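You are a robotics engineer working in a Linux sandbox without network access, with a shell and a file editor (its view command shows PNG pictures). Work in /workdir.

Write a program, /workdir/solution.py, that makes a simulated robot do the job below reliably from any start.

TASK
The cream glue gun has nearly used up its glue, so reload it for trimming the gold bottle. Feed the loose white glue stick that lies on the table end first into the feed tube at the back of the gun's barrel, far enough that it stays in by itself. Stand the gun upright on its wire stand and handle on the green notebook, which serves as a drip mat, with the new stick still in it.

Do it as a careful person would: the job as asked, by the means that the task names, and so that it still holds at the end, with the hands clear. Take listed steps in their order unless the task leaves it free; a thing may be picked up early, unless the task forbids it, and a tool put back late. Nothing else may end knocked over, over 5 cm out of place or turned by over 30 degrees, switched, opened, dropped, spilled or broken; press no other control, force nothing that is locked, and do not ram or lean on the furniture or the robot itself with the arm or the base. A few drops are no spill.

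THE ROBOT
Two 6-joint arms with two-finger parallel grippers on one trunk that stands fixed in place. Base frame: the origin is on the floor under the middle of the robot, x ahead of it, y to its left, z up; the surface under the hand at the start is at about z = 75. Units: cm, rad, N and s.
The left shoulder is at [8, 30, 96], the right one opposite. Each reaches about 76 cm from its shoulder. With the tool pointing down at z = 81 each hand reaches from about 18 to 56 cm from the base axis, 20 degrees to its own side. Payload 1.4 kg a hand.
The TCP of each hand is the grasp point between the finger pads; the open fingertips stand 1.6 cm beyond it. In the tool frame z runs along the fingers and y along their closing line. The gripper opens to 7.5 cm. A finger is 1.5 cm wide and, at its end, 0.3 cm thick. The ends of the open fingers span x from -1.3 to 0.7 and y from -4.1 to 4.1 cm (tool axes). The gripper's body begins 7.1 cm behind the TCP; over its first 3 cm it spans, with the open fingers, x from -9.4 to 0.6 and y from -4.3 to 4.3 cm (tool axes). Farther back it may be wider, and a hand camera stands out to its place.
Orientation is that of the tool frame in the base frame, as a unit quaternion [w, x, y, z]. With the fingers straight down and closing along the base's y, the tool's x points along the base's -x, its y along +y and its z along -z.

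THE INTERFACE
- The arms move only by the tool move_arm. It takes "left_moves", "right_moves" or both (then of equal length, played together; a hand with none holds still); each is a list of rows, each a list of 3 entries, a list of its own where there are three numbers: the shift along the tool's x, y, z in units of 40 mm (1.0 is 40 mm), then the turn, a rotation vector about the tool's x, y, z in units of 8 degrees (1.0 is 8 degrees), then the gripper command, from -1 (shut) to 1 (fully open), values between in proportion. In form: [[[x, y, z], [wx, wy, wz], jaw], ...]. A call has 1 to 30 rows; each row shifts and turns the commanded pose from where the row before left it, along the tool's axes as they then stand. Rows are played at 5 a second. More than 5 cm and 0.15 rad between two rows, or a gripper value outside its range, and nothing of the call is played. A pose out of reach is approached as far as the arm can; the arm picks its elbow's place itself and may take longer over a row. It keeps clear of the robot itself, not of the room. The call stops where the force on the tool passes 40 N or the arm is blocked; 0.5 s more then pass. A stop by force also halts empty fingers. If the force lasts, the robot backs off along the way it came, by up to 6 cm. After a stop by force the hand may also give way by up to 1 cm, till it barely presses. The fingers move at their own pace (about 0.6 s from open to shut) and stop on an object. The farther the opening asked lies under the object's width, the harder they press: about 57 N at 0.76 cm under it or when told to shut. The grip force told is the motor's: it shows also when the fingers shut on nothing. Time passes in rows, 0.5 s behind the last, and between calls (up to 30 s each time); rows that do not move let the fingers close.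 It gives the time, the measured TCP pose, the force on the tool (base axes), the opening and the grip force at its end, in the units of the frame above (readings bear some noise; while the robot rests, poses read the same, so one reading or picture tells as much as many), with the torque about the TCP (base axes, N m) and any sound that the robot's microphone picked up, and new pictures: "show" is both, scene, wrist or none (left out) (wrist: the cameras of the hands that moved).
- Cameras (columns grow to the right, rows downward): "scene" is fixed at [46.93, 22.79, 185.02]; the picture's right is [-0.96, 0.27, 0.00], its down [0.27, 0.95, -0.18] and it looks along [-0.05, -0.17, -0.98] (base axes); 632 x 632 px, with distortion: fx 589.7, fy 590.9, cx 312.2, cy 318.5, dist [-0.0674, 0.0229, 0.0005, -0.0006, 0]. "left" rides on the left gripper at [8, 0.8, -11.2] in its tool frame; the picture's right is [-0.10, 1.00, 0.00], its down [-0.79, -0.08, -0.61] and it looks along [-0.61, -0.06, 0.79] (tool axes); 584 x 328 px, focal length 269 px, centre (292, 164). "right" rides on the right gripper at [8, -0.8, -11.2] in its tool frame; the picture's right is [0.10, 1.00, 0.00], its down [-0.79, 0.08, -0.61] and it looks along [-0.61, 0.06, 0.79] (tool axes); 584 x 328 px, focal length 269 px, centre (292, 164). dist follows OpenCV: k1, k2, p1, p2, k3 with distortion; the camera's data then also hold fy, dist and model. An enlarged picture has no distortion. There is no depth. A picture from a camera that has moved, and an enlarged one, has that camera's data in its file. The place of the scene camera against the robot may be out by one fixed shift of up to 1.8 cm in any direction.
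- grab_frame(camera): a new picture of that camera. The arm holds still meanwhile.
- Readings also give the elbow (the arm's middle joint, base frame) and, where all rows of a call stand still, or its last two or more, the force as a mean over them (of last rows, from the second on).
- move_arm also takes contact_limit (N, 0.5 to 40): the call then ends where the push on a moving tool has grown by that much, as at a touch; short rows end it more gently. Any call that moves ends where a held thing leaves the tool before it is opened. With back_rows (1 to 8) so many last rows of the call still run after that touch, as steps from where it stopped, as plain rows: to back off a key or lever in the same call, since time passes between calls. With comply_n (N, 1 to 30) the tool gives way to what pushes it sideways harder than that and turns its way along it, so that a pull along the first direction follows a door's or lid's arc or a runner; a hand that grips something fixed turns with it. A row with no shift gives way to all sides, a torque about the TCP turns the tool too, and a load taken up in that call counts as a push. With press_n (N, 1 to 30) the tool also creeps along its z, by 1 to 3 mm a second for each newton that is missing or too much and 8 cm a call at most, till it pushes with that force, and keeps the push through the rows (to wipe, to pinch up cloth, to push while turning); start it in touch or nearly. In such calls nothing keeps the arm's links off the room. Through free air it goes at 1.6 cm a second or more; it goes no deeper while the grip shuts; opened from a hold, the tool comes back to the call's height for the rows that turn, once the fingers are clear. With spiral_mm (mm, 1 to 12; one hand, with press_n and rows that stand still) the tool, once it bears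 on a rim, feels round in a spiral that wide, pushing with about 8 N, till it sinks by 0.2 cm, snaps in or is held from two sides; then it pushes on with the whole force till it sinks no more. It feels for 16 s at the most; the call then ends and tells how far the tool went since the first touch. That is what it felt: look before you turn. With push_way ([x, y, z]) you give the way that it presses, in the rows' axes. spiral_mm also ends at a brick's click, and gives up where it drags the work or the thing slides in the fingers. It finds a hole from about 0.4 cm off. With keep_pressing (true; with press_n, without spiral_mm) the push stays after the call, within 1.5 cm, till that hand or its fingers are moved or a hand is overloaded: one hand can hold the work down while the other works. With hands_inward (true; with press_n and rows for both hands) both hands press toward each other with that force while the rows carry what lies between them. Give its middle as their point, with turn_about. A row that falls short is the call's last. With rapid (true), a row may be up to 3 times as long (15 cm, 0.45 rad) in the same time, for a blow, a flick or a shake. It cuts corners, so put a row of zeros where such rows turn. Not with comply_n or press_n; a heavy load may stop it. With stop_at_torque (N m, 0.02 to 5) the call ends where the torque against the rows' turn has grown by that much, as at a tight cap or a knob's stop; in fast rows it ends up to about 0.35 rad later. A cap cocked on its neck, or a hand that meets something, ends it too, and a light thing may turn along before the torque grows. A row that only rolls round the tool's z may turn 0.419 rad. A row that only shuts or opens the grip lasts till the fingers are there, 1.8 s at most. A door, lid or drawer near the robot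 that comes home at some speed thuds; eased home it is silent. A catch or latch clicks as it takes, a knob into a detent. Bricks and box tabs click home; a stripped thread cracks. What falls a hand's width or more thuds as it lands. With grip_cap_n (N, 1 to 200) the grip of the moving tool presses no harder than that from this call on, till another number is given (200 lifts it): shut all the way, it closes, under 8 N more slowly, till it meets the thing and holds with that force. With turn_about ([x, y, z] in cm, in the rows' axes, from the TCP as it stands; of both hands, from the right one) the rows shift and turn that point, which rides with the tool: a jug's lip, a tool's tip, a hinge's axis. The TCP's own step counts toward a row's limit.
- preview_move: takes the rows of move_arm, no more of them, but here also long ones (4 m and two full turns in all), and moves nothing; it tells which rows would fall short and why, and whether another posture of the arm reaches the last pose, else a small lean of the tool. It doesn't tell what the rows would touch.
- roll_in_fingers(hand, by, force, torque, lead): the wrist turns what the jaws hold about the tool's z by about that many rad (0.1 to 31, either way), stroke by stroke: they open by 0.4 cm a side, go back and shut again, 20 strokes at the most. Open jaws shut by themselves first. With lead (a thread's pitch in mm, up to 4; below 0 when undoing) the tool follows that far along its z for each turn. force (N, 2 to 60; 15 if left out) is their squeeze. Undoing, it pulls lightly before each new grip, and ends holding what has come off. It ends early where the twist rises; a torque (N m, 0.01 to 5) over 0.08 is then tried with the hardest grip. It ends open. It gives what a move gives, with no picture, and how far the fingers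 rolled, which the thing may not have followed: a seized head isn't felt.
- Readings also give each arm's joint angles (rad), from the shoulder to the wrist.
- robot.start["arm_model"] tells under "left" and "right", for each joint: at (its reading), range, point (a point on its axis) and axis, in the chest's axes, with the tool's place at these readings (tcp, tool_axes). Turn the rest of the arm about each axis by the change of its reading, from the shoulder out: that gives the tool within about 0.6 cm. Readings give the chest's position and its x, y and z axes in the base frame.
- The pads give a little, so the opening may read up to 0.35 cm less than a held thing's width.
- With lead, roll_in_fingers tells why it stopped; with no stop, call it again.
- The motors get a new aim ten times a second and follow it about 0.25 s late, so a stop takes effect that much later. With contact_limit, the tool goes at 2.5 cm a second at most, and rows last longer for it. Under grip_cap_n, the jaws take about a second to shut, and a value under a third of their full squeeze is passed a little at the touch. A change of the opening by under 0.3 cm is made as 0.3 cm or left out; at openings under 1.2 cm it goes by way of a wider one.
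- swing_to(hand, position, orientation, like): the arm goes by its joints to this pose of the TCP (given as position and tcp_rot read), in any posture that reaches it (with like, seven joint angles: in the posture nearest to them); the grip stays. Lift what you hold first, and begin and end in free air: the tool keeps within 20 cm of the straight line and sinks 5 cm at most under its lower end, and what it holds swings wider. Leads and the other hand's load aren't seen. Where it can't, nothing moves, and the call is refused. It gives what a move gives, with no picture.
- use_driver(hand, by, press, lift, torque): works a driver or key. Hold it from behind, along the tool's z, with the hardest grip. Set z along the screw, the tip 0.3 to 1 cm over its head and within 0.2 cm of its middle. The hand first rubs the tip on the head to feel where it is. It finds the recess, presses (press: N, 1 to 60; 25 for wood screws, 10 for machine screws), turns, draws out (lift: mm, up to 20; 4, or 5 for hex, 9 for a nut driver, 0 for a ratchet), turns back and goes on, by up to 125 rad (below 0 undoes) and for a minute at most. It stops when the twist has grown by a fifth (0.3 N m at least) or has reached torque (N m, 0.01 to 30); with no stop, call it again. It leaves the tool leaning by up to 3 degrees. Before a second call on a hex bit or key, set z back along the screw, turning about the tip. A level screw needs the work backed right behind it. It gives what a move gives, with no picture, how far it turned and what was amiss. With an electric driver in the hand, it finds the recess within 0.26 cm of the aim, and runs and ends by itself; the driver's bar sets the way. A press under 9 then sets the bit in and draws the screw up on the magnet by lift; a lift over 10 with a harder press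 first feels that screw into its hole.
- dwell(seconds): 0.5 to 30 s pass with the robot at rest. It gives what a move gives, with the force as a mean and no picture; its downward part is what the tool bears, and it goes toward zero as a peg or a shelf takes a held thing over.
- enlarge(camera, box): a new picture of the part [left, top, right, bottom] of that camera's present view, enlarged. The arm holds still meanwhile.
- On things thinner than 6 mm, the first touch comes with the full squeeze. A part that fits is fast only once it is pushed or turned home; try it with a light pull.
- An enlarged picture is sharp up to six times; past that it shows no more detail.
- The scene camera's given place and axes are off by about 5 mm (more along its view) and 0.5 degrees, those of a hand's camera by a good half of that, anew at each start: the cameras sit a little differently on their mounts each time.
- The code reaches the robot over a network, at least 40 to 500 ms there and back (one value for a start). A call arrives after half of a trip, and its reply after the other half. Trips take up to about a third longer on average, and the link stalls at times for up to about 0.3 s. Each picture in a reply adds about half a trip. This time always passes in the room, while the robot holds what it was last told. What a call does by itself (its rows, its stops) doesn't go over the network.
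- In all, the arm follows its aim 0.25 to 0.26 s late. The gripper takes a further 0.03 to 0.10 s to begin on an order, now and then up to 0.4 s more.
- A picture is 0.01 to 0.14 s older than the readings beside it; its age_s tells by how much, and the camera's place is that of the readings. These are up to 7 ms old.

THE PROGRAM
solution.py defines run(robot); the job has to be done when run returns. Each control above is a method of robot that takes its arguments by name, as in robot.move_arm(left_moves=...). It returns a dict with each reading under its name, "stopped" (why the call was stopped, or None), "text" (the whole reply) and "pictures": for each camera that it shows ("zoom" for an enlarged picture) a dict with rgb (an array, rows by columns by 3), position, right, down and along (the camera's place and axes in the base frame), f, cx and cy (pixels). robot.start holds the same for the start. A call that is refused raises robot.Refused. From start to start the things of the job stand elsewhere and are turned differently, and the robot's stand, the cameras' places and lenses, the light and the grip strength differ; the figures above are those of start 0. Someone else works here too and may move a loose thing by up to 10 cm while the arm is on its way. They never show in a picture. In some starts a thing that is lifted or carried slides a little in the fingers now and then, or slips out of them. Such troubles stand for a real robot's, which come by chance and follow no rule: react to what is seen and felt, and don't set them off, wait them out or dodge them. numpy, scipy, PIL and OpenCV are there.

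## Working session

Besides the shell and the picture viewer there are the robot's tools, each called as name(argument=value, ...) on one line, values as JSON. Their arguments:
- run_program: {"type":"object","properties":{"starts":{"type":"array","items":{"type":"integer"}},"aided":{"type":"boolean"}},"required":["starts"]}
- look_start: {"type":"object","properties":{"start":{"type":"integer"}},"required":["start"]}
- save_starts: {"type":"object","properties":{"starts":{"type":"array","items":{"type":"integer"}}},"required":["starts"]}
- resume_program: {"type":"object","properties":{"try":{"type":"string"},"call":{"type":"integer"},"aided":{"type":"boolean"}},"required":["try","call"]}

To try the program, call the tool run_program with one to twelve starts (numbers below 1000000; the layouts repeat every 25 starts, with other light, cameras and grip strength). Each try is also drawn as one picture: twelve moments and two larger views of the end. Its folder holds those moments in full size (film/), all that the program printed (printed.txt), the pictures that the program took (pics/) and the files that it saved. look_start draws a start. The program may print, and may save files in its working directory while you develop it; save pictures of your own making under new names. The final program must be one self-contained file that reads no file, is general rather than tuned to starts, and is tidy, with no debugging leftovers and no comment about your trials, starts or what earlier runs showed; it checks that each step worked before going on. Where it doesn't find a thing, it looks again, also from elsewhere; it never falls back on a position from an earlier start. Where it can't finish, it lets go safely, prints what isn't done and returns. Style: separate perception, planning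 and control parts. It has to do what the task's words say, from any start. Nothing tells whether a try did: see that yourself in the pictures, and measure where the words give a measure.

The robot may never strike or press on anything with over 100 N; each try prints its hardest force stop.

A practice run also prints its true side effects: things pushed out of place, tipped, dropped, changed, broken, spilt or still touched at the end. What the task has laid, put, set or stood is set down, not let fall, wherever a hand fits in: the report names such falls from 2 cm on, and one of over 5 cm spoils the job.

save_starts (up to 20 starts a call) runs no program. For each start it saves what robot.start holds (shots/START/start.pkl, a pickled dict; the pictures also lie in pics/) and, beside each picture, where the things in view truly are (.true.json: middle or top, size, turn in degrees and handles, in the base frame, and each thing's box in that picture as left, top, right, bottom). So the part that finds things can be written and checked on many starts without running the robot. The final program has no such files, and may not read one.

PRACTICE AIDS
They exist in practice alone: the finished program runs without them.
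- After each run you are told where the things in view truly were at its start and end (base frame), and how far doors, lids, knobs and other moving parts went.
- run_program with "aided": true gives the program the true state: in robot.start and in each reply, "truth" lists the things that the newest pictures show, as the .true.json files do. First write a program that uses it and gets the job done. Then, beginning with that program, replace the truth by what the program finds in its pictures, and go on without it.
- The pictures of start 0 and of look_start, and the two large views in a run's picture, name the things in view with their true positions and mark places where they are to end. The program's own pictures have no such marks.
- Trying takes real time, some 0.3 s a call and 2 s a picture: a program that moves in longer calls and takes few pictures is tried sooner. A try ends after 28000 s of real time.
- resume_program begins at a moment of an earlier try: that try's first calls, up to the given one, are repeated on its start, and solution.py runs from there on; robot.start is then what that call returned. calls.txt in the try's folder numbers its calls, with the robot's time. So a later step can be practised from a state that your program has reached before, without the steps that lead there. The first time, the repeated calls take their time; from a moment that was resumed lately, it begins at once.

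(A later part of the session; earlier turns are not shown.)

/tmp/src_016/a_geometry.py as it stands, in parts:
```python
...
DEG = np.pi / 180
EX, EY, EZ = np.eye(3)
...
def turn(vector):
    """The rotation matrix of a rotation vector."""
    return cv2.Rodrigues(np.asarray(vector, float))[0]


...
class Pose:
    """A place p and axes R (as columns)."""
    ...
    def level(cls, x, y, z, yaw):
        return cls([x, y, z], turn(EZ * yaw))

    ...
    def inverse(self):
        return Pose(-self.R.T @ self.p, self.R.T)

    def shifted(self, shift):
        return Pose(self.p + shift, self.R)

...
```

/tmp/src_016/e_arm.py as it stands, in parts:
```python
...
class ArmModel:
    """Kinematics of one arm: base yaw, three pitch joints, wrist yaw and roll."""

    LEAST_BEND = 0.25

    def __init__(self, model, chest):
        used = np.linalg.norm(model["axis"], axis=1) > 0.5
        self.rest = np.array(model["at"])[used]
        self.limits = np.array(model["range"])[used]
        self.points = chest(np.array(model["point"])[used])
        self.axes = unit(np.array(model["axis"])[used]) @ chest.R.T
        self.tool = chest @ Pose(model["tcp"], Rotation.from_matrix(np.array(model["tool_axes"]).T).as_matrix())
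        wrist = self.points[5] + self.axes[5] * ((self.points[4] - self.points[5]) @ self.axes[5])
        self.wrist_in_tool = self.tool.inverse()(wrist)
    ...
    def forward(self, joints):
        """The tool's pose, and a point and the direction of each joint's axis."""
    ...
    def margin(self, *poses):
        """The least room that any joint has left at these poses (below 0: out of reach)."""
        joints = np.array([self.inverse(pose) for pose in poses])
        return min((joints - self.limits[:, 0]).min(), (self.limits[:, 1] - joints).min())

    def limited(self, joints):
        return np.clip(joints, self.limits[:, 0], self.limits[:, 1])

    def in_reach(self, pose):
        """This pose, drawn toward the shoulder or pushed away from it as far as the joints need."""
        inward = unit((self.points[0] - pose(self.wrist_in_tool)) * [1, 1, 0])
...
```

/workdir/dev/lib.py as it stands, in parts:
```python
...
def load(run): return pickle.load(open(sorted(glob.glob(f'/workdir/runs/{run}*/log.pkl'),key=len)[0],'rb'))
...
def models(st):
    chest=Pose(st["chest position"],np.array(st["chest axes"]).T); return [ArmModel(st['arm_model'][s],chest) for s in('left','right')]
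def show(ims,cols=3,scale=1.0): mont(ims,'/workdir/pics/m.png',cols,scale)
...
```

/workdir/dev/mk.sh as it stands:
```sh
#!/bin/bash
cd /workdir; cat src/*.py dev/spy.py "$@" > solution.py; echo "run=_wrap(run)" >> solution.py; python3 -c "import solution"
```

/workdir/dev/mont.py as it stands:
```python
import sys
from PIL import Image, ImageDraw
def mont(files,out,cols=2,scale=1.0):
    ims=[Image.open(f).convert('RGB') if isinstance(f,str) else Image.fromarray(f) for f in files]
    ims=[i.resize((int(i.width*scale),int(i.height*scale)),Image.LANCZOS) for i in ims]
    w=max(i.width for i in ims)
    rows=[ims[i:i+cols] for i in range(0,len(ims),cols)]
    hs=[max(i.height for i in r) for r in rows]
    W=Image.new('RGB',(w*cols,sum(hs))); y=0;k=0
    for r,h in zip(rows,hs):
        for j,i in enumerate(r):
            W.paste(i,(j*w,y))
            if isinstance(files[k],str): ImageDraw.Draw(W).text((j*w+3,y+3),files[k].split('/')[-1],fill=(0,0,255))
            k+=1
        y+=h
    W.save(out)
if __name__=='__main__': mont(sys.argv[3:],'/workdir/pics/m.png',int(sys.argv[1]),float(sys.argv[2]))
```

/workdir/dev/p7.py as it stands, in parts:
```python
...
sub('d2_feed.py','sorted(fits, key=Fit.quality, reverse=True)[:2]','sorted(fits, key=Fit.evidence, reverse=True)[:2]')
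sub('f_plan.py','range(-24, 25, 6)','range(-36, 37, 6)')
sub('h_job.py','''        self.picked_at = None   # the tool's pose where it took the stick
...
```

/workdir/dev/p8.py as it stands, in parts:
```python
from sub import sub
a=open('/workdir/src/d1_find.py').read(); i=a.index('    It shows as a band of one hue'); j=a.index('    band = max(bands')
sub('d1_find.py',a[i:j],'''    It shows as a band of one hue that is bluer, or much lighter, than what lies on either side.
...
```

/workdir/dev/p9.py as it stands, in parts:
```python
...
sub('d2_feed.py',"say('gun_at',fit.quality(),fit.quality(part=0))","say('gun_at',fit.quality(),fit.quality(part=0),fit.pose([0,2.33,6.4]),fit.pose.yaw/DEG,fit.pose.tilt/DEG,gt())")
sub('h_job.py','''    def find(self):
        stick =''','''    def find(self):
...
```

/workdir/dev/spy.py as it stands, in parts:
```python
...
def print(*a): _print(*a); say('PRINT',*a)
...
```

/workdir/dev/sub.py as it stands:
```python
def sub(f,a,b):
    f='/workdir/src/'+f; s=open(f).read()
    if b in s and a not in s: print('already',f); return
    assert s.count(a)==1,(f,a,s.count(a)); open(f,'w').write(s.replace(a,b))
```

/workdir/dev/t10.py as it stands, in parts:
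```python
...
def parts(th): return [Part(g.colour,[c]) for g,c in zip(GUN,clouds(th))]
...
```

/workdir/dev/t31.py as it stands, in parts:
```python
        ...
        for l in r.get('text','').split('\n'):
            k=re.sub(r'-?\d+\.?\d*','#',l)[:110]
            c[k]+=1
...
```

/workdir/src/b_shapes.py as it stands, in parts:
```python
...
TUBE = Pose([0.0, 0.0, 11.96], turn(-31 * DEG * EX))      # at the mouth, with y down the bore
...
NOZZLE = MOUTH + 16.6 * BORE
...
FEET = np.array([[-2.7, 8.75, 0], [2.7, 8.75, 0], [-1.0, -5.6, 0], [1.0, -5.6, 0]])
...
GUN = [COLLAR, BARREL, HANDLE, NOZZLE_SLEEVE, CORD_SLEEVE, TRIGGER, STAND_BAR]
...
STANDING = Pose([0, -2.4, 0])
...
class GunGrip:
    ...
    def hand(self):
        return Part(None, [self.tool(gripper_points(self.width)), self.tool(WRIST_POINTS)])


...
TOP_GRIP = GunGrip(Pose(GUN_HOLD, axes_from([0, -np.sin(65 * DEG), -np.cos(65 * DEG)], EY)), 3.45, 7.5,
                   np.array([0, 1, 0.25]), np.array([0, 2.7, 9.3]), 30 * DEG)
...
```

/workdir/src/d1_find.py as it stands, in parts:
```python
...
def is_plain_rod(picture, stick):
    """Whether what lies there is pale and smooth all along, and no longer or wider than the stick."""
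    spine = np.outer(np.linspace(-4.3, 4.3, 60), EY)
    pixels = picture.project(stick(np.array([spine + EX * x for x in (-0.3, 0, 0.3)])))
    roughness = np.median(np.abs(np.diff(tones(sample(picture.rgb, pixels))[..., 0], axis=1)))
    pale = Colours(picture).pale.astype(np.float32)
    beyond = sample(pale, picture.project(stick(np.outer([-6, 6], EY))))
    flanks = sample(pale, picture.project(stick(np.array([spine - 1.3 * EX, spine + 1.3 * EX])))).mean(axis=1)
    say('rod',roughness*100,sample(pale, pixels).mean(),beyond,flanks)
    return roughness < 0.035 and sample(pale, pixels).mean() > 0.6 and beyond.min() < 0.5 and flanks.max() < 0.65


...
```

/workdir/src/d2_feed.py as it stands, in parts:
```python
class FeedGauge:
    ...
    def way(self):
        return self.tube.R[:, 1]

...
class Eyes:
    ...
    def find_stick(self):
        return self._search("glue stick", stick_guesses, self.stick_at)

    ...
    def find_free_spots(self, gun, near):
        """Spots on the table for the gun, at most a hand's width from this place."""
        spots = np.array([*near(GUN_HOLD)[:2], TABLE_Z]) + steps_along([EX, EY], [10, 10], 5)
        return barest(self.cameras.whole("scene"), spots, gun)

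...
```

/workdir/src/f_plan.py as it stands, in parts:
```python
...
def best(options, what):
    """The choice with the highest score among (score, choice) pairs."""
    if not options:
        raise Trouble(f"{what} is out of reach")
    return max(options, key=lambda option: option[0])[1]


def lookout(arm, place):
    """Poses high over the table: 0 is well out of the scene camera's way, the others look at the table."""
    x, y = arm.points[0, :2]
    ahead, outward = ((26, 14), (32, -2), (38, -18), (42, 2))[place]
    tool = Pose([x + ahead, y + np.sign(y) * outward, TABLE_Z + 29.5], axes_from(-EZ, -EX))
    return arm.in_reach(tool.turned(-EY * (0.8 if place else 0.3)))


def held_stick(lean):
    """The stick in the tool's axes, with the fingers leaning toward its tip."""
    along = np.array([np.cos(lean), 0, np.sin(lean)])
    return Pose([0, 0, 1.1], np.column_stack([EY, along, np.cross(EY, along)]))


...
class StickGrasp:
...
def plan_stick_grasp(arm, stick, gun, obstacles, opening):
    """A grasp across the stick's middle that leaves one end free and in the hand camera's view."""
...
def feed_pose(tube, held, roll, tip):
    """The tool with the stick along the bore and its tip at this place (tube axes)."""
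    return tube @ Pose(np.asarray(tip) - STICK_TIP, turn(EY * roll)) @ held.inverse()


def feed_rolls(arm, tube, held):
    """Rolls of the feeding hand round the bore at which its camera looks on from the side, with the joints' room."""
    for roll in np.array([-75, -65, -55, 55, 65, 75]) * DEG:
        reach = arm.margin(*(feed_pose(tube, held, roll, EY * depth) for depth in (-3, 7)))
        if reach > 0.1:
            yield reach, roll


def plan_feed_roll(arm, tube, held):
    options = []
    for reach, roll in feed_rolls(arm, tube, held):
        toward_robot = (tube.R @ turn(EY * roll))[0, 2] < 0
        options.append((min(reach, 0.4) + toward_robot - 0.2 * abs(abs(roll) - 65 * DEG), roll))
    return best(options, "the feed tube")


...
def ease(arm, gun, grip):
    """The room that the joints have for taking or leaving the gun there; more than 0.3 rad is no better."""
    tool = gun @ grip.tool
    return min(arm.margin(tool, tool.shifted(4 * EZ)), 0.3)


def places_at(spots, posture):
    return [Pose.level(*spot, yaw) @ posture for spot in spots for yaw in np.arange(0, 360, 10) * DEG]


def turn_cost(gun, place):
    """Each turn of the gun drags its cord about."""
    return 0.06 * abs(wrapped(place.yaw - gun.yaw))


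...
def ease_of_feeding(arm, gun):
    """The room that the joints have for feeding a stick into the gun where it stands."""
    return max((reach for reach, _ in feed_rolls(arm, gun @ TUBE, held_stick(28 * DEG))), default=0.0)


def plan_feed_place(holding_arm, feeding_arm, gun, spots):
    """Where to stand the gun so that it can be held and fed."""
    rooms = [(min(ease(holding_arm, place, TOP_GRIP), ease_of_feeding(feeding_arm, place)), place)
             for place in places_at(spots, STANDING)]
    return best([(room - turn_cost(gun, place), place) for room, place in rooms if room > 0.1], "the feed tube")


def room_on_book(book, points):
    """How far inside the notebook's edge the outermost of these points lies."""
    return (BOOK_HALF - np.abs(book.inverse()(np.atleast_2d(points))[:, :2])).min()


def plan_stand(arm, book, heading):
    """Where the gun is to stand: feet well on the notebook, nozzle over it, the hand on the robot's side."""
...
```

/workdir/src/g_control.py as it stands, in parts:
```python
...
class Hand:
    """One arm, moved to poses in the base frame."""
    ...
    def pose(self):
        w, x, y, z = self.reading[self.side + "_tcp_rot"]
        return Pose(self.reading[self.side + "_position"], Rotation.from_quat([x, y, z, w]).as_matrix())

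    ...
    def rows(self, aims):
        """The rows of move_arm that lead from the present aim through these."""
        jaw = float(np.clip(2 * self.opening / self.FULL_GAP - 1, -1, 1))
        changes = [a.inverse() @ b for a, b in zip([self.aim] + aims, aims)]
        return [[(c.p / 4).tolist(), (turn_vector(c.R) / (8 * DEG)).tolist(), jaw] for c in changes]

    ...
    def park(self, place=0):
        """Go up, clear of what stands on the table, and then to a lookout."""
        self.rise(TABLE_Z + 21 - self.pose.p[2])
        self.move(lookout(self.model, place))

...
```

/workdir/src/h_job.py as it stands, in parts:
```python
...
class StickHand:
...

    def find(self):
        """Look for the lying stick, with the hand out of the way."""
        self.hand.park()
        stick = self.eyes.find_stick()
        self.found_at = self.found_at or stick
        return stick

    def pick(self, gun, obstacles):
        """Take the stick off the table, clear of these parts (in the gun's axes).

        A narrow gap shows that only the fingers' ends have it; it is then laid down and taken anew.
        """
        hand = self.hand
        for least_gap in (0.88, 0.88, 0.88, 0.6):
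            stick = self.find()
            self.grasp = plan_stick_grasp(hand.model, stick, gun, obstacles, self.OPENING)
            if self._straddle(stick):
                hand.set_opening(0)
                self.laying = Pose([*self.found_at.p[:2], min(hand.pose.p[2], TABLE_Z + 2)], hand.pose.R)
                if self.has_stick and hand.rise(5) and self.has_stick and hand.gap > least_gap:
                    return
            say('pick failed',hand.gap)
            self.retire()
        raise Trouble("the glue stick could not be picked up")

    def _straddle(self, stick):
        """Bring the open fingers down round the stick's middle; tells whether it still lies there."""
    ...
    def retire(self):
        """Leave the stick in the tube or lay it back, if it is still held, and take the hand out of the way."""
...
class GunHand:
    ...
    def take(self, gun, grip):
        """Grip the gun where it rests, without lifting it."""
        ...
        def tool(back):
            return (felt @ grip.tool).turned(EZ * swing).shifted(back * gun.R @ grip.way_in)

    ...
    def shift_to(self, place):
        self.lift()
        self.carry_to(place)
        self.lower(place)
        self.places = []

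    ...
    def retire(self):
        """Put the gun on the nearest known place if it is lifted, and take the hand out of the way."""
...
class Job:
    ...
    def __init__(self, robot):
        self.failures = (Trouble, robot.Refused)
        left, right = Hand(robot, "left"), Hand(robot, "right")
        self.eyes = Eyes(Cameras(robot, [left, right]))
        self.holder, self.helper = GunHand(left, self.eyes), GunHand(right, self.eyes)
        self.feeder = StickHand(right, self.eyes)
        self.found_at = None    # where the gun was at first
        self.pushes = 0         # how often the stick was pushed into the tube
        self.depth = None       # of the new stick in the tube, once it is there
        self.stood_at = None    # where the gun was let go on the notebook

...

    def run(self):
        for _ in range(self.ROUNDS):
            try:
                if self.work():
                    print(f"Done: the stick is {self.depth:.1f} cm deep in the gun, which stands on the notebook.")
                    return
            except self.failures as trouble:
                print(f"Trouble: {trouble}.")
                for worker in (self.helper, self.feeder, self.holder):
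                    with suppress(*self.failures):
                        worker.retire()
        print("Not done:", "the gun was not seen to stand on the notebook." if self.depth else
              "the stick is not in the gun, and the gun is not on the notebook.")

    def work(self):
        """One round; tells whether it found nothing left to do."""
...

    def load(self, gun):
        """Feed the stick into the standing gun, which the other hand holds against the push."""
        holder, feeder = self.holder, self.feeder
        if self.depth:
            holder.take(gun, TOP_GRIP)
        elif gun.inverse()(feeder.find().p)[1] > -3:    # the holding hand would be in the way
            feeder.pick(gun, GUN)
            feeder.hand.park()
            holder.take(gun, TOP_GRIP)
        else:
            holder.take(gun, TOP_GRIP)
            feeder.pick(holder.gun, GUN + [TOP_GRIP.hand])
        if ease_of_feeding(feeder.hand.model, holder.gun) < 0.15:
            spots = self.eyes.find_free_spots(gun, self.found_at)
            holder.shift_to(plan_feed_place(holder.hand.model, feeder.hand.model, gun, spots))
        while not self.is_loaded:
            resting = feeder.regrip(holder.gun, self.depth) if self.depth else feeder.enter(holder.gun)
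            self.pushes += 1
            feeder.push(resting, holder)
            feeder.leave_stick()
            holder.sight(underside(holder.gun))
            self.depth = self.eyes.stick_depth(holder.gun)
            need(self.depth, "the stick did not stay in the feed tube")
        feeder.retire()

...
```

```bash
cd /workdir; cat > dev/probe.py <<'EOF'
def run(robot):
    rng=np.random.default_rng(0); out=[]
    hands=[Hand(robot,s) for s in('left','right')]
    for h in hands: h.park()
    for h in hands:
        n=0; sg=1 if h.side=='left' else -1
        while n<450:
            yaw=rng.uniform(-np.pi,np.pi); kind=rng.integers(3) if sg<0 else 3
            x,y=rng.uniform(18,52),sg*rng.uniform(-15,50)
            if kind==3: pose=Pose([x,y,rng.uniform(83,108)],turn(EZ*yaw)@TOP_GRIP.tool.R)
            elif kind==2: pose=StickGrasp(yaw,rng.uniform(-.6,.6),held_stick(rng.uniform(12,28)*DEG)).tool(Pose.level(x,y,rng.uniform(75.5,97),yaw))
            else: pose=feed_pose(Pose.level(x,y,75,yaw)@TUBE,held_stick(28*DEG),rng.choice([-65,65])*DEG,EY*rng.uniform(-6,5))
            w=pose(h.model.wrist_in_tool)
            if h.model.margin(pose)<0.05 or w[0]>26 or w[0]<9: continue
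            n+=1
            try: t=robot.preview_move(**{h.side+'_moves':h.rows([pose])})['text']
            except robot.Refused as e: t='REF '+str(e)
            out.append((h.side,kind,pose.p,pose.R,t))
    _pk.dump(out,open('probe.pkl','wb'))
EOF
dev/mk.sh dev/probe.py
```

```text
(no output)
```

run_program(starts=[0], aided=true)

```text
start 0: the program ran to its end; ended at 64 s after 904 calls; force stops 0; side effects: none; picture: runs/023_start0/film.png
truly, at the start (base frame, cm): glue stick middle [50.0, -27.0, 75.5], turned 0.0 degrees; glue gun feed tube top [57.0, -6.2, 84.9], turned 0.0 degrees; glue gun middle [57.0, -7.3, 81.4], turned -90.0 degrees; notebook middle [54.6, 34.2, 75.6], turned 164.0 degrees; glue gun trigger middle [57.0, -8.4, 79.4], slid to -0.0 (shut 0.0, open 1.4); wooden gift tag middle [64.5, -39.0, 75.1], turned -78.0 degrees; red satin ribbon middle [70.0, -26.6, 75.2], its own corners [[58.4, -25.2, 75.0], [58.7, -28.9, 75.0], [81.4, -27.5, 75.7], [81.4, -24.2, 75.1]], 100% lying open; gold rhinestone strip middle [71.4, -20.9, 75.1], its own corners [[60.1, -21.8, 75.1], [60.3, -23.2, 75.1], [82.9, -20.7, 75.1], [82.7, -19.2, 75.1]], 100% lying open; box lid middle [67.5, -51.0, 80.2], turned -84.0 degrees; wire stand middle [57.0, -0.8, 76.0], turned to -0.0 degrees (shut 0.0, open 62.0); gift box middle [67.5, -51.0, 77.6], turned -84.0 degrees; silver rhinestone strip middle [70.2, 8.0, 75.1], its own corners [[59.6, 11.7, 75.1], [59.2, 10.2, 75.1], [81.1, 5.1, 75.1], [81.5, 6.6, 75.1]], 100% lying open; gold rosette middle [77.5, -31.0, 75.4], turned -80.0 degrees; silver rosette middle [80.0, -35.5, 75.4], turned -60.0 degrees; glue stick cup middle [66.5, -63.5, 78.0], turned -90.0 degrees
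truly, at the end (base frame, cm): glue stick middle [50.0, -27.0, 75.5], turned 0.0 degrees; glue gun feed tube top [57.0, -6.2, 84.9], turned 0.0 degrees; glue gun middle [57.0, -7.3, 81.4], turned -90.0 degrees; notebook middle [54.6, 34.2, 75.6], turned 164.0 degrees; box lid middle [67.5, -51.0, 80.2], turned -84.0 degrees; wooden gift tag middle [64.5, -39.0, 75.1], turned -78.0 degrees
truly, parts that move: glue gun trigger slides from 0 (shut) to 14 (open) mm: -0 at the start, -0 to -0 on the way, -0 at the end; wire stand turns from 0 (shut) to 62 (open) degrees: -0 at the start, -0 to -0 on the way, -0 at the end
```

```bash
cd /workdir; cp bak/solution_022.py solution.py; cd dev; export OMP_NUM_THREADS=1 OPENBLAS_NUM_THREADS=1; python3 - <<'EOF'
from lib import *
import re,collections
P=pickle.load(open('/workdir/runs/023_start0/probe.pkl','rb'))
c=collections.Counter(re.sub(r'-?\d+\.?\d*','N',p[4])[:260] for p in P)
for k,v in c.most_common(14): print(v,repr(k))
EOF
```

```text
775 'every row is in reach'
48 "left hand would fall short: row N (row N: the arm would meet the robot's body; short by N cm and N rad; no clear posture reaches the last pose from here; it does with the tool turned by [N, N, N] rad about the base axes)"
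40 "right hand would fall short: row N (row N: the arm would meet the robot's body; short by N cm and N rad; no clear posture reaches the last pose from here; it does with the tool turned by [N, N, N] rad about the base axes)"
16 "right hand would fall short: row N (row N: the arm would meet the robot's body; short by N cm and N rad; no clear posture reaches the last pose from here)"
7 "left hand would fall short: row N (row N: the arm would meet the robot's body; short by N cm and N rad; another posture of the arm reaches the last pose)"
5 "left hand would fall short: row N (row N: the arm would meet the robot's body; short by N cm and N rad; no clear posture reaches the last pose from here)"
5 'right hand would fall short: row N (row N: joint N at its end (N is at the shoulder); short by N cm and N rad; another posture of the arm reaches the last pose)'
2 "right hand would fall short: row N (row N: the arm would meet the robot's body; short by N cm and N rad; another posture of the arm reaches the last pose)"
1 'right hand would fall short: row N (row N: joint N at its end (N is at the shoulder); short by N cm and N rad; no clear posture reaches the last pose from here)'
1 'right hand would fall short: row N (row N: joint N at its end (N is at the shoulder); short by N cm and N rad; no clear posture reaches the last pose from here; it does with the tool turned by [N, N, N] rad about the base axes)'
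```

```bash
cd /workdir/dev; export OMP_NUM_THREADS=1 OPENBLAS_NUM_THREADS=1; python3 - <<'EOF'
from lib import *
P=pickle.load(open('/workdir/runs/023_start0/probe.pkl','rb'))
ms=dict(zip(('left','right'),models(load('023')[0][1])))
ims=[np.full((700,300,3),255,np.uint8) for _ in range(3)]
for side,kind,p,R,t in P:
    if 'joint' in t: continue
    m=ms[side]; pose=Pose(p,R); sg=1 if side=='left' else -1
    _,pts,_=m.forward(m.inverse(pose)); w=pose(m.wrist_in_tool)
    col=(0,170,0) if 'every' in t else (0,0,255) if 'another' in t else (255,0,0)
    cv2.circle(ims[0],(int(w[0]*10),int(600-w[1]*sg*8)),2,col,-1)
    cv2.circle(ims[1],(int(w[0]*10),int(700-(w[2]-80)*14)),2,col,-1)
    cv2.circle(ims[2],(int(pts[3][0]*10),int(700-(pts[3][2]-80)*14)),2,col,-1)
for im in ims:
    for x in (100,150,200): cv2.line(im,(x,0),(x,700),(200,200,200))
show(ims,3,1.0)
EOF
```

```text
(no output)
```

View /workdir/pics/m.png

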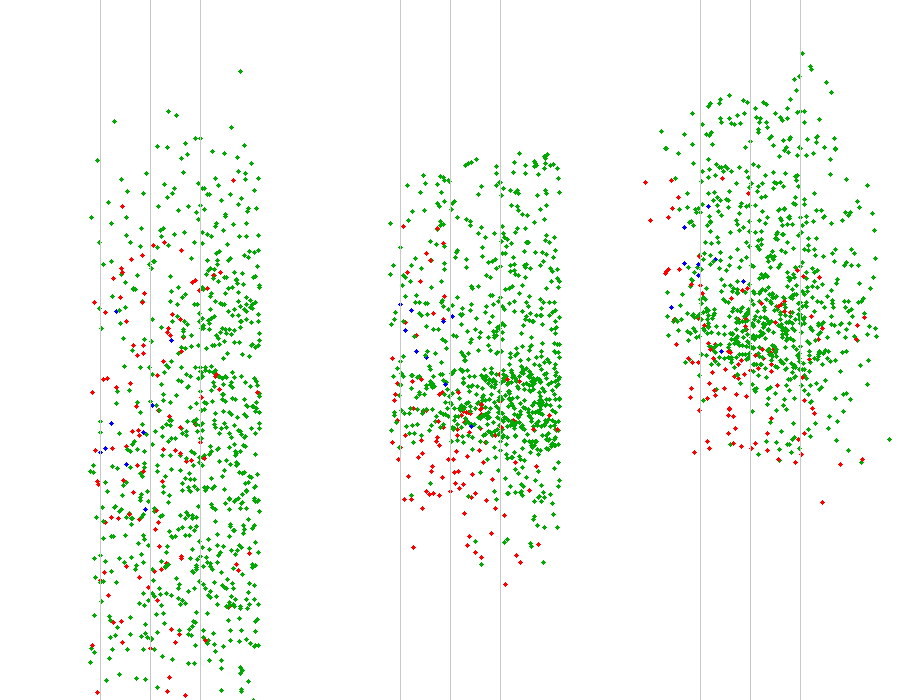

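```bash
cd /workdir/dev; export OMP_NUM_THREADS=1 OPENBLAS_NUM_THREADS=1; cat > body.py <<'EOF'
from lib import *
P=pickle.load(open('/workdir/runs/023_start0/probe.pkl','rb'))
ms=dict(zip(('left','right'),models(load('023')[0][1])))
rows=[]
def seg(p,a,b):
    t=np.clip((p-a)@(b-a)/((b-a)@(b-a)),0,1); return np.linalg.norm(p-a-t[...,None]*(b-a),axis=-1)
for side,kind,p,R,t in P:
    if 'joint' in t: continue
    m=ms[side]; pose=Pose(p,R); j=m.inverse(pose); _,pts,_=m.forward(j)
    rows.append(('every' not in t,pose,pts,j,kind,t,m))
bad=np.array([r[0] for r in rows])
EOF
python3 - <<'EOF'
from body import *
H={'cam':[8,0,-12],'body':[-4.4,0,-10],'wrist':[-4.4,0,-16.6],'tcp':[0,0,0],'mid':[0,0,-13]}
F={}
for n,h in H.items():
    W=np.array([r[1](h) for r in rows])
    for X0,Z0 in((10,90),(14,90),(18,90),(14,86)): F[f'{n}-slab{X0},{Z0}']=np.hypot(np.maximum(W[:,0]-X0,0),np.maximum(W[:,2]-Z0,0))+np.maximum(abs(W[:,1])-42,0)
    F[n+'-sh']=np.array([np.linalg.norm(w-r[2][1]) for w,r in zip(W,rows)])
    F[n+'-sh0']=np.array([np.linalg.norm(w-r[2][0]) for w,r in zip(W,rows)])
    F[n+'-upper']=np.array([seg(w,r[2][1],r[2][2]) for w,r in zip(W,rows)])
    F[n+'-mast']=np.hypot(W[:,0],W[:,1])
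for k in range(6): F[f'j{k}']=np.array([r[3][k] for r in rows]); F[f'-j{k}']=-F[f'j{k}']
left=bad.copy()
for _ in range(5):
    res=[]
    for n,f in F.items():
        th=np.sort(f[~bad])[5]; res.append(((left&(f<th)).sum(),n,round(th,2)))
    res.sort(reverse=True); print(left.sum(),res[:4]); left&=~(F[res[0][1]]<res[0][2])
for r,l in zip(rows,left):
    if l: print(r[4],r[1].p,r[1](H['wrist']),r[1](H['cam']),r[3],r[5][85:130])
EOF
```

```text
118 [(np.int64(40), 'body-slab18,90', np.float64(4.23)), (np.int64(38), 'mid-slab14,90', np.float64(5.4)), (np.int64(36), 'wrist-slab14,90', np.float64(7.64)), (np.int64(36), 'mid-slab14,86', np.float64(8.09))]
78 [(np.int64(32), 'cam-sh', np.float64(7.58)), (np.int64(28), 'cam-upper', np.float64(7.02)), (np.int64(27), 'cam-sh0', np.float64(9.07)), (np.int64(21), 'cam-slab14,86', np.float64(3.25))]
46 [(np.int64(21), 'cam-slab14,86', np.float64(3.25)), (np.int64(14), 'mid-slab14,90', np.float64(5.4)), (np.int64(11), 'mid-slab14,86', np.float64(8.09)), (np.int64(10), 'mid-slab10,90', np.float64(6.55))]
25 [(np.int64(6), 'tcp-slab14,86', np.float64(5.84)), (np.int64(5), 'tcp-slab18,90', np.float64(0.94)), (np.int64(4), 'body-upper', np.float64(11.15)), (np.int64(4), 'body-slab14,90', np.float64(6.1))]
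19 [(np.int64(3), 'body-upper', np.float64(11.15)), (np.int64(3), 'body-sh', np.float64(11.15)), (np.int64(2), 'tcp-upper', np.float64(13.54)), (np.int64(2), 'tcp-sh0', np.float64(14.88))]
3 [29.96 11.32 89.83] [ 18.17   5.42 100.83] [17.22  4.94 87.65] [1.11 0.17 2.22 0.76 2.71 1.58] by 0.4 cm and 0.017 rad; no clear posture rea
3 [25.2  20.85 93.48] [ 12.62  16.89 104.48] [11.6  16.56 91.3 ] [ 1.1  -0.56  2.65  0.72  2.68  1.2 ] by 9.7 cm and 0.332 rad; another posture of t
3 [22.53 28.86 96.82] [ 11.21  22.1  107.83] [10.29 21.55 94.64] [ 0.99 -0.77  2.57  1.25  2.7   1.47] by 6.6 cm and 0.332 rad; another posture of t
3 [23.19 17.17 97.19] [ 10.07  18.39 108.2 ] [ 9.   18.49 95.01] [ 1.24 -0.85  2.65  0.62  2.54  0.75] by 9.3 cm and 0.279 rad; another posture of t
3 [ 21.4  -13.9   83.92] [22.95 -0.81 94.93] [23.08  0.26 81.75] [ 1.07  0.49  2.29 -0.68  1.02 -0.29] by 1.8 cm and 0.052 rad; no clear posture rea
3 [23.52 16.55 95.34] [ 10.55  18.92 106.34] [ 9.5  19.11 93.16] [ 1.18 -0.91  2.76  0.43  2.44  0.58] by 11.2 cm and 0.314 rad; another posture of 
3 [28.39 25.52 96.35] [ 15.26  24.29 107.35] [14.19 24.19 94.17] [ 0.55 -1.03  2.78  0.35  2.15  0.31] by 3.3 cm and 0.14 rad; another posture of th
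3 [20.33 14.81 85.92] [21.52 27.94 96.93] [21.62 29.   83.75] [ 0.13 -0.19  2.77  0.48  0.44 -1.48] by 1.0 cm and 0.052 rad; no clear posture rea
3 [ 31.7  -13.64  87.34] [ 18.62 -11.97  98.34] [ 17.56 -11.83  85.16] [1.28 0.63 1.74 0.05 2.55 0.76] by 5.5 cm and 0.087 rad; no clear posture rea
3 [19.52  8.74 95.99] [ 14.4   20.89 106.99] [13.98 21.88 93.81] [ 0.82 -0.95  2.8   0.18  1.26 -0.15] by 10.2 cm and 0.367 rad; another posture of 
3 [30.78 47.42 89.38] [ 18.14  43.68 100.38] [17.12 43.37 87.2 ] [-0.84 -0.35  2.89 -0.47  1.07 -0.26] by 0.5 cm and 0.017 rad; no clear posture rea
2 [ 25.81 -15.86  79.09] [23.86 -3.69 91.05] [ 33.58 -12.66  90.81] [ 0.97  0.71  1.94  1.1   1.83 -1.45]  by 2.8 cm and 0.192 rad; no clear posture re
2 [ 20.22 -32.68  93.59] [ 14.5  -38.31 108.77] [ 25.44 -31.1  106.94] [-0.77 -0.6   2.47  1.32  1.34  1.8 ]  by 1.1 cm and 0.14 rad; no clear posture rea
2 [ 21.38 -15.94  78.27] [ 21.63 -28.21  90.28] [ 16.43 -16.14  91.82] [ 0.11  0.2   2.9  -0.16  1.03  1.29]  by 4.1 cm and 0.14 rad; no clear posture rea
1 [ 24.99 -21.38  88.93] [ 17.2  -32.44  99.5 ] [ 11.31 -22.3   93.39] [-0.22 -0.81  3.    0.19  0.89  0.64]  by 9.0 cm and 0.314 rad; another posture of 
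1 [22.74  7.32 87.8 ] [ 9.3   5.71 98.38] [15.42 -4.29 92.26] [ 1.48  0.39  2.11  0.01  2.37 -0.44]  by 1.4 cm and 0.052 rad; no clear posture re
```

```bash
cd /workdir/dev; export OMP_NUM_THREADS=1 OPENBLAS_NUM_THREADS=1; python3 - <<'EOF'
from body import *
from scipy.optimize import differential_evolution as de
Pp=np.array([r[1].p for r in rows]);R=np.array([r[1].R for r in rows]);S=np.array([r[2][1] for r in rows])
def room(v):
    H=np.array([[v[0],0,v[1]],[v[2],0,v[3]],[v[4],0,v[5]]])
    W=Pp[:,None]+np.einsum('nij,kj->nki',R,H)
    a,b=W[...,0]-v[6],W[...,2]-v[7]
    slab=np.maximum(a,b)
    sh=np.linalg.norm(W-S[:,None],axis=-1)-v[8]
    return np.minimum(slab,sh).min(1)
def cost(v):
    r=room(v); return (np.clip(r[bad]+.5,0,3)*3).sum()+np.clip(.5-r[~bad],0,3).sum()
res=de(cost,[(2,12),(-16,-6),(-10,0),(-22,-8),(-8,3),(-8,2),(12,26),(86,100),(5,14)],seed=0,maxiter=300,tol=1e-4)
for v in (res.x,np.round(res.x),[7,-11,-4.4,-16.6,-2,-2,21,94,10],[6,-11,-4,-15,-2,-2,21,95,11]):
    r=room(v); print(np.array(v),'missed',(r[bad]>0).sum(),np.sort(r[bad])[-14:],'false',(r[~bad]<0).sum(),np.sort(r[~bad])[:8])
EOF
```

```text
[  5.31 -10.15  -7.63  -8.01  -1.74  -2.13  20.85  89.58  10.25] missed 10 [-0.28 -0.17 -0.09 -0.02  0.08  0.12  0.17  0.23  0.66  0.7   0.83  0.91  1.81  3.18] false 34 [-6.55 -5.64 -3.08 -2.85 -2.27 -2.   -1.97 -1.86]
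[  5. -10.  -8.  -8.  -2.  -2.  21.  90.  10.] missed 13 [-0.07  0.    0.02  0.15  0.36  0.4   0.46  0.52  0.56  0.72  1.24  1.33  2.31  3.17] false 31 [-6.76 -5.84 -3.28 -2.35 -2.16 -1.92 -1.79 -1.73]
[  7.  -11.   -4.4 -16.6  -2.   -2.   21.   94.   10. ] missed 8 [-0.58 -0.58 -0.52 -0.51 -0.36 -0.36  0.15  0.19  0.29  0.42  0.52  0.87  1.1   2.86] false 189 [-9.56 -8.67 -7.71 -6.34 -5.6  -5.04 -4.71 -4.5 ]
[  6 -11  -4 -15  -2  -2  21  95  11] missed 5 [-0.88 -0.82 -0.58 -0.58 -0.53 -0.52 -0.46 -0.39 -0.13  0.07  0.1   0.19  0.52  3.03] false 208 [-9.14 -8.76 -7.3  -5.92 -5.3  -5.13 -4.59 -4.39]
```

```bash
cd /workdir/dev; export OMP_NUM_THREADS=1 OPENBLAS_NUM_THREADS=1; python3 - <<'EOF'
from sub import sub
sub('e_arm.py','''    LEAST_BEND = 0.25
''','''    LEAST_BEND = 0.25
    HAND_BULK = np.array([[5.0, 0, -10], [-8, 0, -8], [-2, 0, -2]])     # camera, gripper's body, fingers
''')
sub('e_arm.py','''        """The least room that any joint has left at these poses (below 0: out of reach)."""
        joints = np.array([self.inverse(pose) for pose in poses])
        return min((joints - self.limits[:, 0]).min(), (self.limits[:, 1] - joints).min())
''','''        """The least room that any joint has left at these poses (below 0: out of reach).

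        Each cm between the hand and the shoulder, or the shelf that the arms stand on, counts as 0.1 rad.
        """
        joints = np.array([self.inverse(pose) for pose in poses])
        bulk = np.vstack([pose(self.HAND_BULK) for pose in poses]) - self.points[1]
        off_body = min(np.linalg.norm(bulk, axis=1).min() - 10, np.maximum(bulk[:, 0] - 13, bulk[:, 2] + 6).min())
        return min((joints - self.limits[:, 0]).min(), (self.limits[:, 1] - joints).min(), 0.1 * off_body)
''')
sub('d1_find.py','flanks.max() < 0.65','flanks.max() < 0.55')
sub('f_plan.py','''    """Where to stand the gun so that it can be held and fed."""
    rooms = [(min(ease(holding_arm, place, TOP_GRIP), ease_of_feeding(feeding_arm, place)), place)
             for place in places_at(spots, STANDING)]
    return best([(room - turn_cost(gun, place), place) for room, place in rooms if room > 0.1], "the feed tube")
''','''    """Where to stand the gun so that it can be held and fed, well away from where its handle is now."""
    options = []
    for place in places_at(spots, STANDING):
        room = min(ease(holding_arm, place, TOP_GRIP), ease_of_feeding(feeding_arm, place))
        away = np.linalg.norm(place(FEET) - gun(FEET[2:]).mean(axis=0), axis=1).mean()
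        if room > 0.1:
            options.append((room + 0.01 * away - turn_cost(gun, place), place))
    return best(options, "the feed tube")
''')
sub('h_job.py','''    def find(self):
        """Look for the lying stick, with the hand out of the way."""
        self.hand.park()
        stick = self.eyes.find_stick()
        self.found_at = self.found_at or stick
        return stick
''','''    def find(self, gun, obstacles):
        """Look for the lying stick, with the hand out of the way, and for a grasp clear of these parts."""
        self.hand.park()
        stick = self.eyes.find_stick()
        self.grasp = plan_stick_grasp(self.hand.model, stick, gun, obstacles, self.OPENING)
        self.found_at = self.found_at or stick
        return stick
''')
sub('h_job.py','''            stick = self.find()
            self.grasp = plan_stick_grasp(hand.model, stick, gun, obstacles, self.OPENING)
            if self._straddle(stick):
''','''            if self._straddle(self.find(gun, obstacles)):
''')
sub('h_job.py','''        elif gun.inverse()(feeder.find().p)[1] > -3:    # the holding hand would be in the way
''','''        elif gun.inverse()(self.free_stick(gun).p)[1] > -3:     # the holding hand would be in the way
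''')
sub('h_job.py','''        if ease_of_feeding(feeder.hand.model, holder.gun) < 0.15:
            spots = self.eyes.find_free_spots(gun, self.found_at)
            holder.shift_to(plan_feed_place(holder.hand.model, feeder.hand.model, gun, spots))
''','''        if ease_of_feeding(feeder.hand.model, holder.gun) < 0.15:
            holder.shift_to(self.other_place(gun))
''')
sub('h_job.py','''    def load(self, gun):
''','''    def other_place(self, gun):
        spots = self.eyes.find_free_spots(gun, self.found_at)
        return plan_feed_place(self.holder.hand.model, self.feeder.hand.model, gun, spots)

    def free_stick(self, gun):
        """The lying stick. If it can't be seen or got at, the gun is moved aside for the next round."""
        try:
            return self.feeder.find(gun, GUN)
        except Trouble:
            if self.clearings < 2:
                place = self.other_place(gun)
                self.holder.take(gun, TOP_GRIP)
                self.holder.shift_to(place)
                self.clearings += 1
            raise

    def load(self, gun):
''')
sub('h_job.py','''        self.pushes = 0         # how often the stick was pushed into the tube
''','''        self.clearings = 0      # how often the gun was moved aside to get at the stick
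        self.pushes = 0         # how often the stick was pushed into the tube
''')
sub('h_job.py','''    def run(self):
        for _ in range(self.ROUNDS):
''','''    def run(self):
        troubles = []
        for _ in range(self.ROUNDS):
''')
sub('h_job.py','''                        worker.retire()
''','''                        worker.retire()
                troubles.append(str(trouble))
                if troubles.count(troubles[-1]) == self.ROUNDS // 2:
                    break
''')
EOF
python3 - <<'EOF'
from lib import *
l,r=models(load('023')[0][1])
import collections
worst=[]
t0=time.time()
for x in (40,42,46,66):
  for y in (22,28,34,39):
    for yaw in range(0,180,30):
        b=Pose.level(x,y,76.3,yaw*DEG)
        try:
            g=plan_stand(l,b,0); t=g@TOP_GRIP.tool
            v=(x,y,yaw,round(g.yaw/DEG),*[round(float(a),2) for a in(room_on_book(b,g(FEET)),room_on_book(b,g(NOZZLE)),l.margin(t),l.margin(t.shifted(g.R@TOP_GRIP.way_out)),l.margin(t.shifted(22*EZ)),l.margin(t.shifted(12*g.R@TOP_GRIP.way_in)))])
            if v[4]<1.6 or v[5]<0.3 or min(v[6:9])<0.15: print(v)
        except Trouble: print(x,y,yaw,'FAIL')
print(time.time()-t0)
for x in (42,47,52,57,62):
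  for y in (-9.6,0.4):
    g=Pose.level(x,y,75,0); print(x,y,[(round(float(a),2),round(b/DEG)) for a,b in feed_rolls(r,g@TUBE,held_stick(28*DEG))],ease(l,g,TOP_GRIP))
for x in (52,57,62):
    g=Pose.level(x,-9.6,75,0); p=plan_feed_place(l,r,g,np.array([[x-10,-5+d,75] for d in(-10,-5,0,5,10)])); print(p.p,p.yaw/DEG,plan_feed_roll(r,p@TUBE,held_stick(28*DEG))/DEG)
g=Pose.level(52,-9.6,75,0)
for a in range(0,360,30):
    s=Pose.level(45+10*np.cos(a*DEG),-27+10*np.sin(a*DEG),75.55,0)
    try: q=plan_stick_grasp(r,s,g,GUN+[TOP_GRIP.hand],3); print(a,round(q.heading/DEG),round(q.roll/DEG),round(r.margin(q.tool(s)),2),round(r.margin(q.tool(s).shifted(14*EZ)),2))
    except Trouble: print(a,'FAIL')
print([round(m.margin(lookout(m,k)),2) for m in(l,r) for k in range(4)])
EOF
```

```text
(40, 34, 0, 32, 1.79, 1.15, 0.4, 0.29, 0.06, -0.25)
(40, 34, 60, 32, 2.26, 0.76, 0.4, 0.29, 0.06, -0.25)
(42, 34, 60, 32, 2.26, 0.76, 0.4, 0.37, 0.12, -0.18)
(66, 22, 0, 28, 2.26, 0.76, 0.55, 0.44, -0.25, 0.43)
(66, 22, 60, 32, 2.26, 0.76, 0.6, 0.57, -0.25, 0.46)
(66, 28, 0, 28, 2.26, 0.76, 0.41, 0.09, -0.25, 0.21)
(66, 28, 60, 32, 2.26, 0.76, 0.52, 0.4, -0.25, 0.42)
(66, 34, 0, 32, 1.79, 1.15, 0.29, -0.25, -0.25, -0.25)
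(66, 34, 60, 32, 2.26, 0.76, 0.29, -0.25, -0.25, -0.25)
(66, 39, 0, 152, 2.26, 0.76, 0.56, 0.47, -0.25, 0.44)
4.4851226806640625
42 -9.6 [(0.33, -75), (0.44, -65), (0.54, -55)] 0.3
42 0.4 [(0.48, -75), (0.51, -65), (0.36, -55)] 0.3
47 -9.6 [(0.51, -75), (0.62, -65), (0.6, -55)] 0.3
47 0.4 [(0.65, -75), (0.57, -65), (0.43, -55)] 0.3
52 -9.6 [(0.72, -75), (0.75, -65), (0.64, -55)] 0.3
52 0.4 [(0.76, -75), (0.62, -65), (0.49, -55)] 0.3
57 -9.6 [(0.88, -75), (0.78, -65), (0.67, -55)] 0.3
57 0.4 [(0.79, -75), (0.66, -65), (0.53, -55)] 0.3
62 -9.6 [(0.9, -75), (0.8, -65), (0.7, -55)] -0.25
62 0.4 [(0.81, -75), (0.69, -65), (0.57, -55)] -0.25
[42.   2.6 75. ] -0.0 -65.0
[47.   2.6 75. ] -0.0 -65.0
[52.   2.6 75. ] -0.0 -65.0
0 0 0 0.44 0.01
30 0 0 0.59 0.21
60 0 6 0.5 0.24
90 0 0 0.47 0.47
120 0 0 0.51 0.51
150 0 0 0.64 0.59
180 0 0 0.83 0.5
210 0 0 0.87 0.39
240 0 0 0.71 0.28
270 0 0 0.56 0.16
300 0 0 0.44 0.03
330 180 0 0.49 0.08
[np.float64(0.21), np.float64(0.86), np.float64(0.82), np.float64(0.92), np.float64(0.21), np.float64(0.86), np.float64(0.82), np.float64(0.92)]
```

```bash
cd /workdir; dev/mk.sh dev/none.py
```

```text
(no output)
```

resume_program(try="021_start51", call=60, aided=true)

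```text
start 51: the program ran to its end; ended at 830 s after 620 calls; force stops 0; side effects: none; picture: runs/024_start51/film.png
truly, at the start (base frame, cm): glue stick middle [45.0, -27.0, 75.5], turned 0.0 degrees; glue gun feed tube top [52.0, -6.2, 84.9], turned 0.0 degrees; glue gun middle [52.0, -7.3, 81.4], turned -90.0 degrees; notebook middle [55.2, 37.8, 75.6], turned -155.0 degrees; heat switch middle [50.3, -9.5, 82.0], slid to 0.0 (shut 0.0, open 0.6); wooden gift tag middle [59.5, -39.0, 75.1], turned -78.0 degrees; glue gun trigger middle [52.0, -8.4, 79.4], slid to -0.0 (shut 0.0, open 1.4); red satin ribbon middle [65.0, -26.6, 75.2], its own corners [[53.4, -25.2, 75.0], [53.7, -28.9, 75.0], [76.4, -27.5, 75.7], [76.4, -24.2, 75.1]], 100% lying open; gold rhinestone strip middle [66.4, -20.9, 75.1], its own corners [[55.1, -21.8, 75.1], [55.3, -23.2, 75.1], [77.9, -20.7, 75.1], [77.7, -19.2, 75.1]], 100% lying open; box lid middle [62.5, -51.0, 80.2], turned -84.0 degrees; gift box middle [62.5, -51.0, 77.6], turned -84.0 degrees; wire stand middle [52.0, -0.8, 76.0], turned to -0.0 degrees (shut 0.0, open 62.0); gold rosette middle [72.5, -31.0, 75.4], turned -80.0 degrees; silver rhinestone strip middle [65.2, 8.0, 75.1], its own corners [[54.6, 11.7, 75.1], [54.2, 10.2, 75.1], [76.1, 5.1, 75.1], [76.5, 6.6, 75.1]], 100% lying open; silver rosette middle [75.0, -35.5, 75.4], turned -60.0 degrees; paint dish middle [72.0, 52.0, 76.7], turned -90.0 degrees
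truly, at the end (base frame, cm): glue stick middle [45.0, -13.5, 75.6], turned 137.0 degrees; glue gun feed tube top [39.6, 0.9, 84.9], turned -19.0 degrees; glue gun middle [39.2, -0.1, 81.4], turned -109.0 degrees; notebook middle [55.2, 37.8, 75.6], turned -155.0 degrees; box lid middle [62.5, -51.0, 80.2], turned -84.0 degrees; wooden gift tag middle [59.5, -39.0, 75.1], turned -78.0 degrees; gift box middle [62.5, -51.0, 77.6], turned -84.0 degrees; glue stick cup middle [61.5, -63.5, 78.0], turned -90.0 degrees
truly, parts that move: heat switch slides from 0 (shut) to 6 (open) mm: 0 at the start, 0 to 0 on the way, 0 at the end; glue gun trigger slides from 0 (shut) to 14 (open) mm: -0 at the start, -0 to -0 on the way, -0 at the end; wire stand turns from 0 (shut) to 62 (open) degrees: -0 at the start, -0 to 0.5 on the way, -0 at the end; red socket switch turns from -11 (shut) to 11 (open) degrees: 11 at the start, 11 to 11 on the way, 11 at the end
Trouble: the glue stick is nowhere to be seen.
Trouble: the stick and the feed tube can't be made out together.
Trouble: the feed tube is out of reach.
Trouble: the feed tube is out of reach.
Trouble: the feed tube is out of reach.
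Trouble: the feed tube is out of reach.
Trouble: the feed tube is out of reach.
Trouble: the feed tube is out of reach.
Trouble: the feed tube is out of reach.
Trouble: the feed tube is out of reach.
Not done: the stick is not in the gun, and the gun is not on the notebook.
```

```bash
cd /workdir; grep -v "stick_at\| rod " runs/024_start51/log.txt | head -60 | cut -c1-220
```

```text
[5] gun_at 0.73 0.88 [50.75 -7.11 81.39] -0.56 0.45 ([51.9, -7.3, 81.4], 0.0, 0)
[68] gun_ahead 0.53 [ 0.79 -1.41  0.47] [ 1.48 -1.07 -1.69]
[71] gun_ahead 0.56 [-0.15 -0.1  -0.22] [ 1.05 -0.05 -1.03]
[77] held_gun 0.76 [50.73 -7.14 81.39] -0.36 0.54 [-0.44  0.31] ([51.9, -7.3, 81.4], 0.0, 0) ev 35.95
[79] gripped 3.44
[80] held_gun 0.67 [50.73 -7.12 81.37] -0.66 0.58 [-0.38  0.43] ([51.9, -7.2, 81.4], 0.0, 0) ev 28.8
[81] lifted 3.44 3.44 ([51.0, -6.6, 87.1], 0.0, 5)
[85] held_gun 0.66 [40.45  5.56 89.  ] 1.85 3.24 [-1.53  2.86] ([41.6, 5.4, 89.3], 2.0, 3) ev 35.48
[87] held_gun 0.71 [40.73  5.17 85.13] -0.08 0.23 [ 0.02 -0.23] ([41.9, 4.9, 85.3], 0.0, 1) ev 46.01
[88] lower [0.04 0.07 3.12] 0.61 ([42.0, 4.9, 84.7], 0.0, 1)
[89] lower [ 0.08 -0.1   2.33] 0.79 ([42.2, 4.9, 83.9], 0.0, 1)
[90] lower [-0.13 -0.03  1.72] 0.61 ([41.9, 5.0, 83.4], 0.0, 0)
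[91] lower [-0.08 -0.08  1.05] 0.67 ([42.0, 4.9, 82.7], 1.0, 1)
[92] lower [-0.01 -0.11  0.34] 0.71 ([42.1, 5.0, 82.0], 1.0, 0)
[93] lower [ 0.06  0.06 -0.21] 0.55 ([42.1, 5.0, 81.4], 1.0, 0)
[94] lower [ 0.18 -0.05 -0.17] -0.04 ([42.2, 4.8, 81.5], 1.0, 1)
[95] rested [ 0.24  0.09 -0.22] ([42.3, 4.9, 81.5], 1.0, 1)
[96] held_gun 0.71 [41.12  5.27 81.47] 0.9 0.67 [-0.39 -0.54] ([42.3, 4.9, 81.5], 1.0, 1) ev 44.79
[96] PRINT Trouble: the glue stick is nowhere to be seen.
[105] gun_at 0.69 0.93 [41.14  5.25 81.39] 0.46 0.39 ([42.3, 4.9, 81.4], 1.0, 0)
[112] gun_ahead 0.51 [ 0.86 -1.19  0.39] [-0.16 -0.78 -1.48]
[115] gun_ahead 0.47 [-0.03 -0.29 -0.03] [ 0.63 -0.03 -0.86]
[118] held_gun 0.77 [41.12  5.24 81.39] 0.61 0.46 [-0.44  0.14] ([42.3, 4.9, 81.4], 1.0, 0) ev 51.61
[120] gripped 3.44
[121] held_gun 0.72 [41.07  5.23 81.39] 0.79 0.32 [-0.28  0.16] ([42.2, 4.9, 81.4], 1.0, 0) ev 46.98
[134] down -0.03 -0.03 1.17
[145] gauge True [0.09, 0.36, 0.25]
[152] gauge True [0.15, 0.58, 0.19]
[159] gauge True [0.09, 0.58, 0.17]
[163] gauge True [0.11, 0.59, 0.32]
[163] PRINT Trouble: the stick and the feed tube can't be made out together.
[178] gun_at 0.74 0.94 [37.82  1.17 81.4 ] -19.03 0.39 ([39.0, 0.8, 81.4], -18.0, 0)
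[182] TEXT left hand out of reach, approached as far as the arm can: row 17 (row 17: joint 4, 6 at its end (1 is at the shoulder); short by 0.7 cm and 0.052 rad)
[183] TEXT left hand out of reach, approached as far as the arm can: row 2 (row 2: joint 6 at its end (1 is at the shoulder); short by 0.8 cm and 0.017 rad)
[188] gun_ahead 0.54 [ 0.99 -1.36  0.43] [-0.93 -1.52  0.71]
[191] gun_ahead 0.53 [-0.08  0.03  0.11] [-0.35 -0.72  0.09]
[194] held_gun 0.71 [37.81  1.16 81.4 ] -19.02 0.36 [-0.35  0.08] ([39.0, 0.8, 81.4], -18.0, 0) ev 32.18
[196] gripped 3.51
[197] held_gun 0.69 [37.81  1.16 81.4 ] -19.09 0.3 [-0.27  0.11] ([39.0, 0.8, 81.4], -18.0, 0) ev 30.85
[213] down 0.1 -0.11 1.64
[214] pick failed 0.0
[230] down 0.02 -0.02 1.4
[232] pick failed 0.82
[255] down -0.24 -0.42 0.89
[257] PRINT Trouble: the feed tube is out of reach.
[271] gun_at 0.74 0.94 [37.66  0.82 81.4 ] -19.77 0.39 ([38.9, 0.5, 81.4], -19.0, 0)
[275] TEXT left hand out of reach, approached as far as the arm can: row 17 (row 17: joint 4, 6 at its end (1 is at the shoulder); short by 1.0 cm and 0.07 rad)
[276] TEXT left hand out of reach, approached as far as the arm can: row 2 (row 2: joint 6 at its end (1 is at the shoulder); short by 0.9 cm and 0.017 rad)
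[281] gun_ahead 0.53 [ 1.04 -1.32  0.38] [-0.93 -1.56  0.93]
[284] gun_ahead 0.51 [-0.07  0.08  0.14] [-0.36 -0.9   0.14]
[290] held_gun 0.71 [37.65  0.8  81.4 ] -19.79 0.35 [-0.33  0.11] ([38.9, 0.5, 81.4], -19.0, 0) ev 32.84
[292] gripped 3.53
[293] held_gun 0.71 [37.75  0.75 81.41] -19.74 1.36 [-1.34  0.2 ] ([39.0, 0.4, 81.4], -19.0, 1) ev 31.85
[306] down -0.11 -0.07 0.7
[308] PRINT Trouble: the feed tube is out of reach.
[322] gun_at 0.74 0.92 [37.79  0.46 81.4 ] -19.91 0.41 ([39.0, 0.1, 81.4], -19.0, 0)
[326] TEXT left hand out of reach, approached as far as the arm can: row 17 (row 17: joint 4, 6 at its end (1 is at the shoulder); short by 0.8 cm and 0.052 rad)
[327] TEXT left hand out of reach, approached as far as the arm can: row 2 (row 2: joint 6 at its end (1 is at the shoulder); short by 0.8 cm and 0.017 rad)
[332] gun_ahead 0.53 [ 0.99 -1.3   0.43] [-0.9  -1.38  0.67]
[335] gun_ahead 0.51 [0.04 0.13 0.12] [-0.32 -0.97  0.3 ]
```

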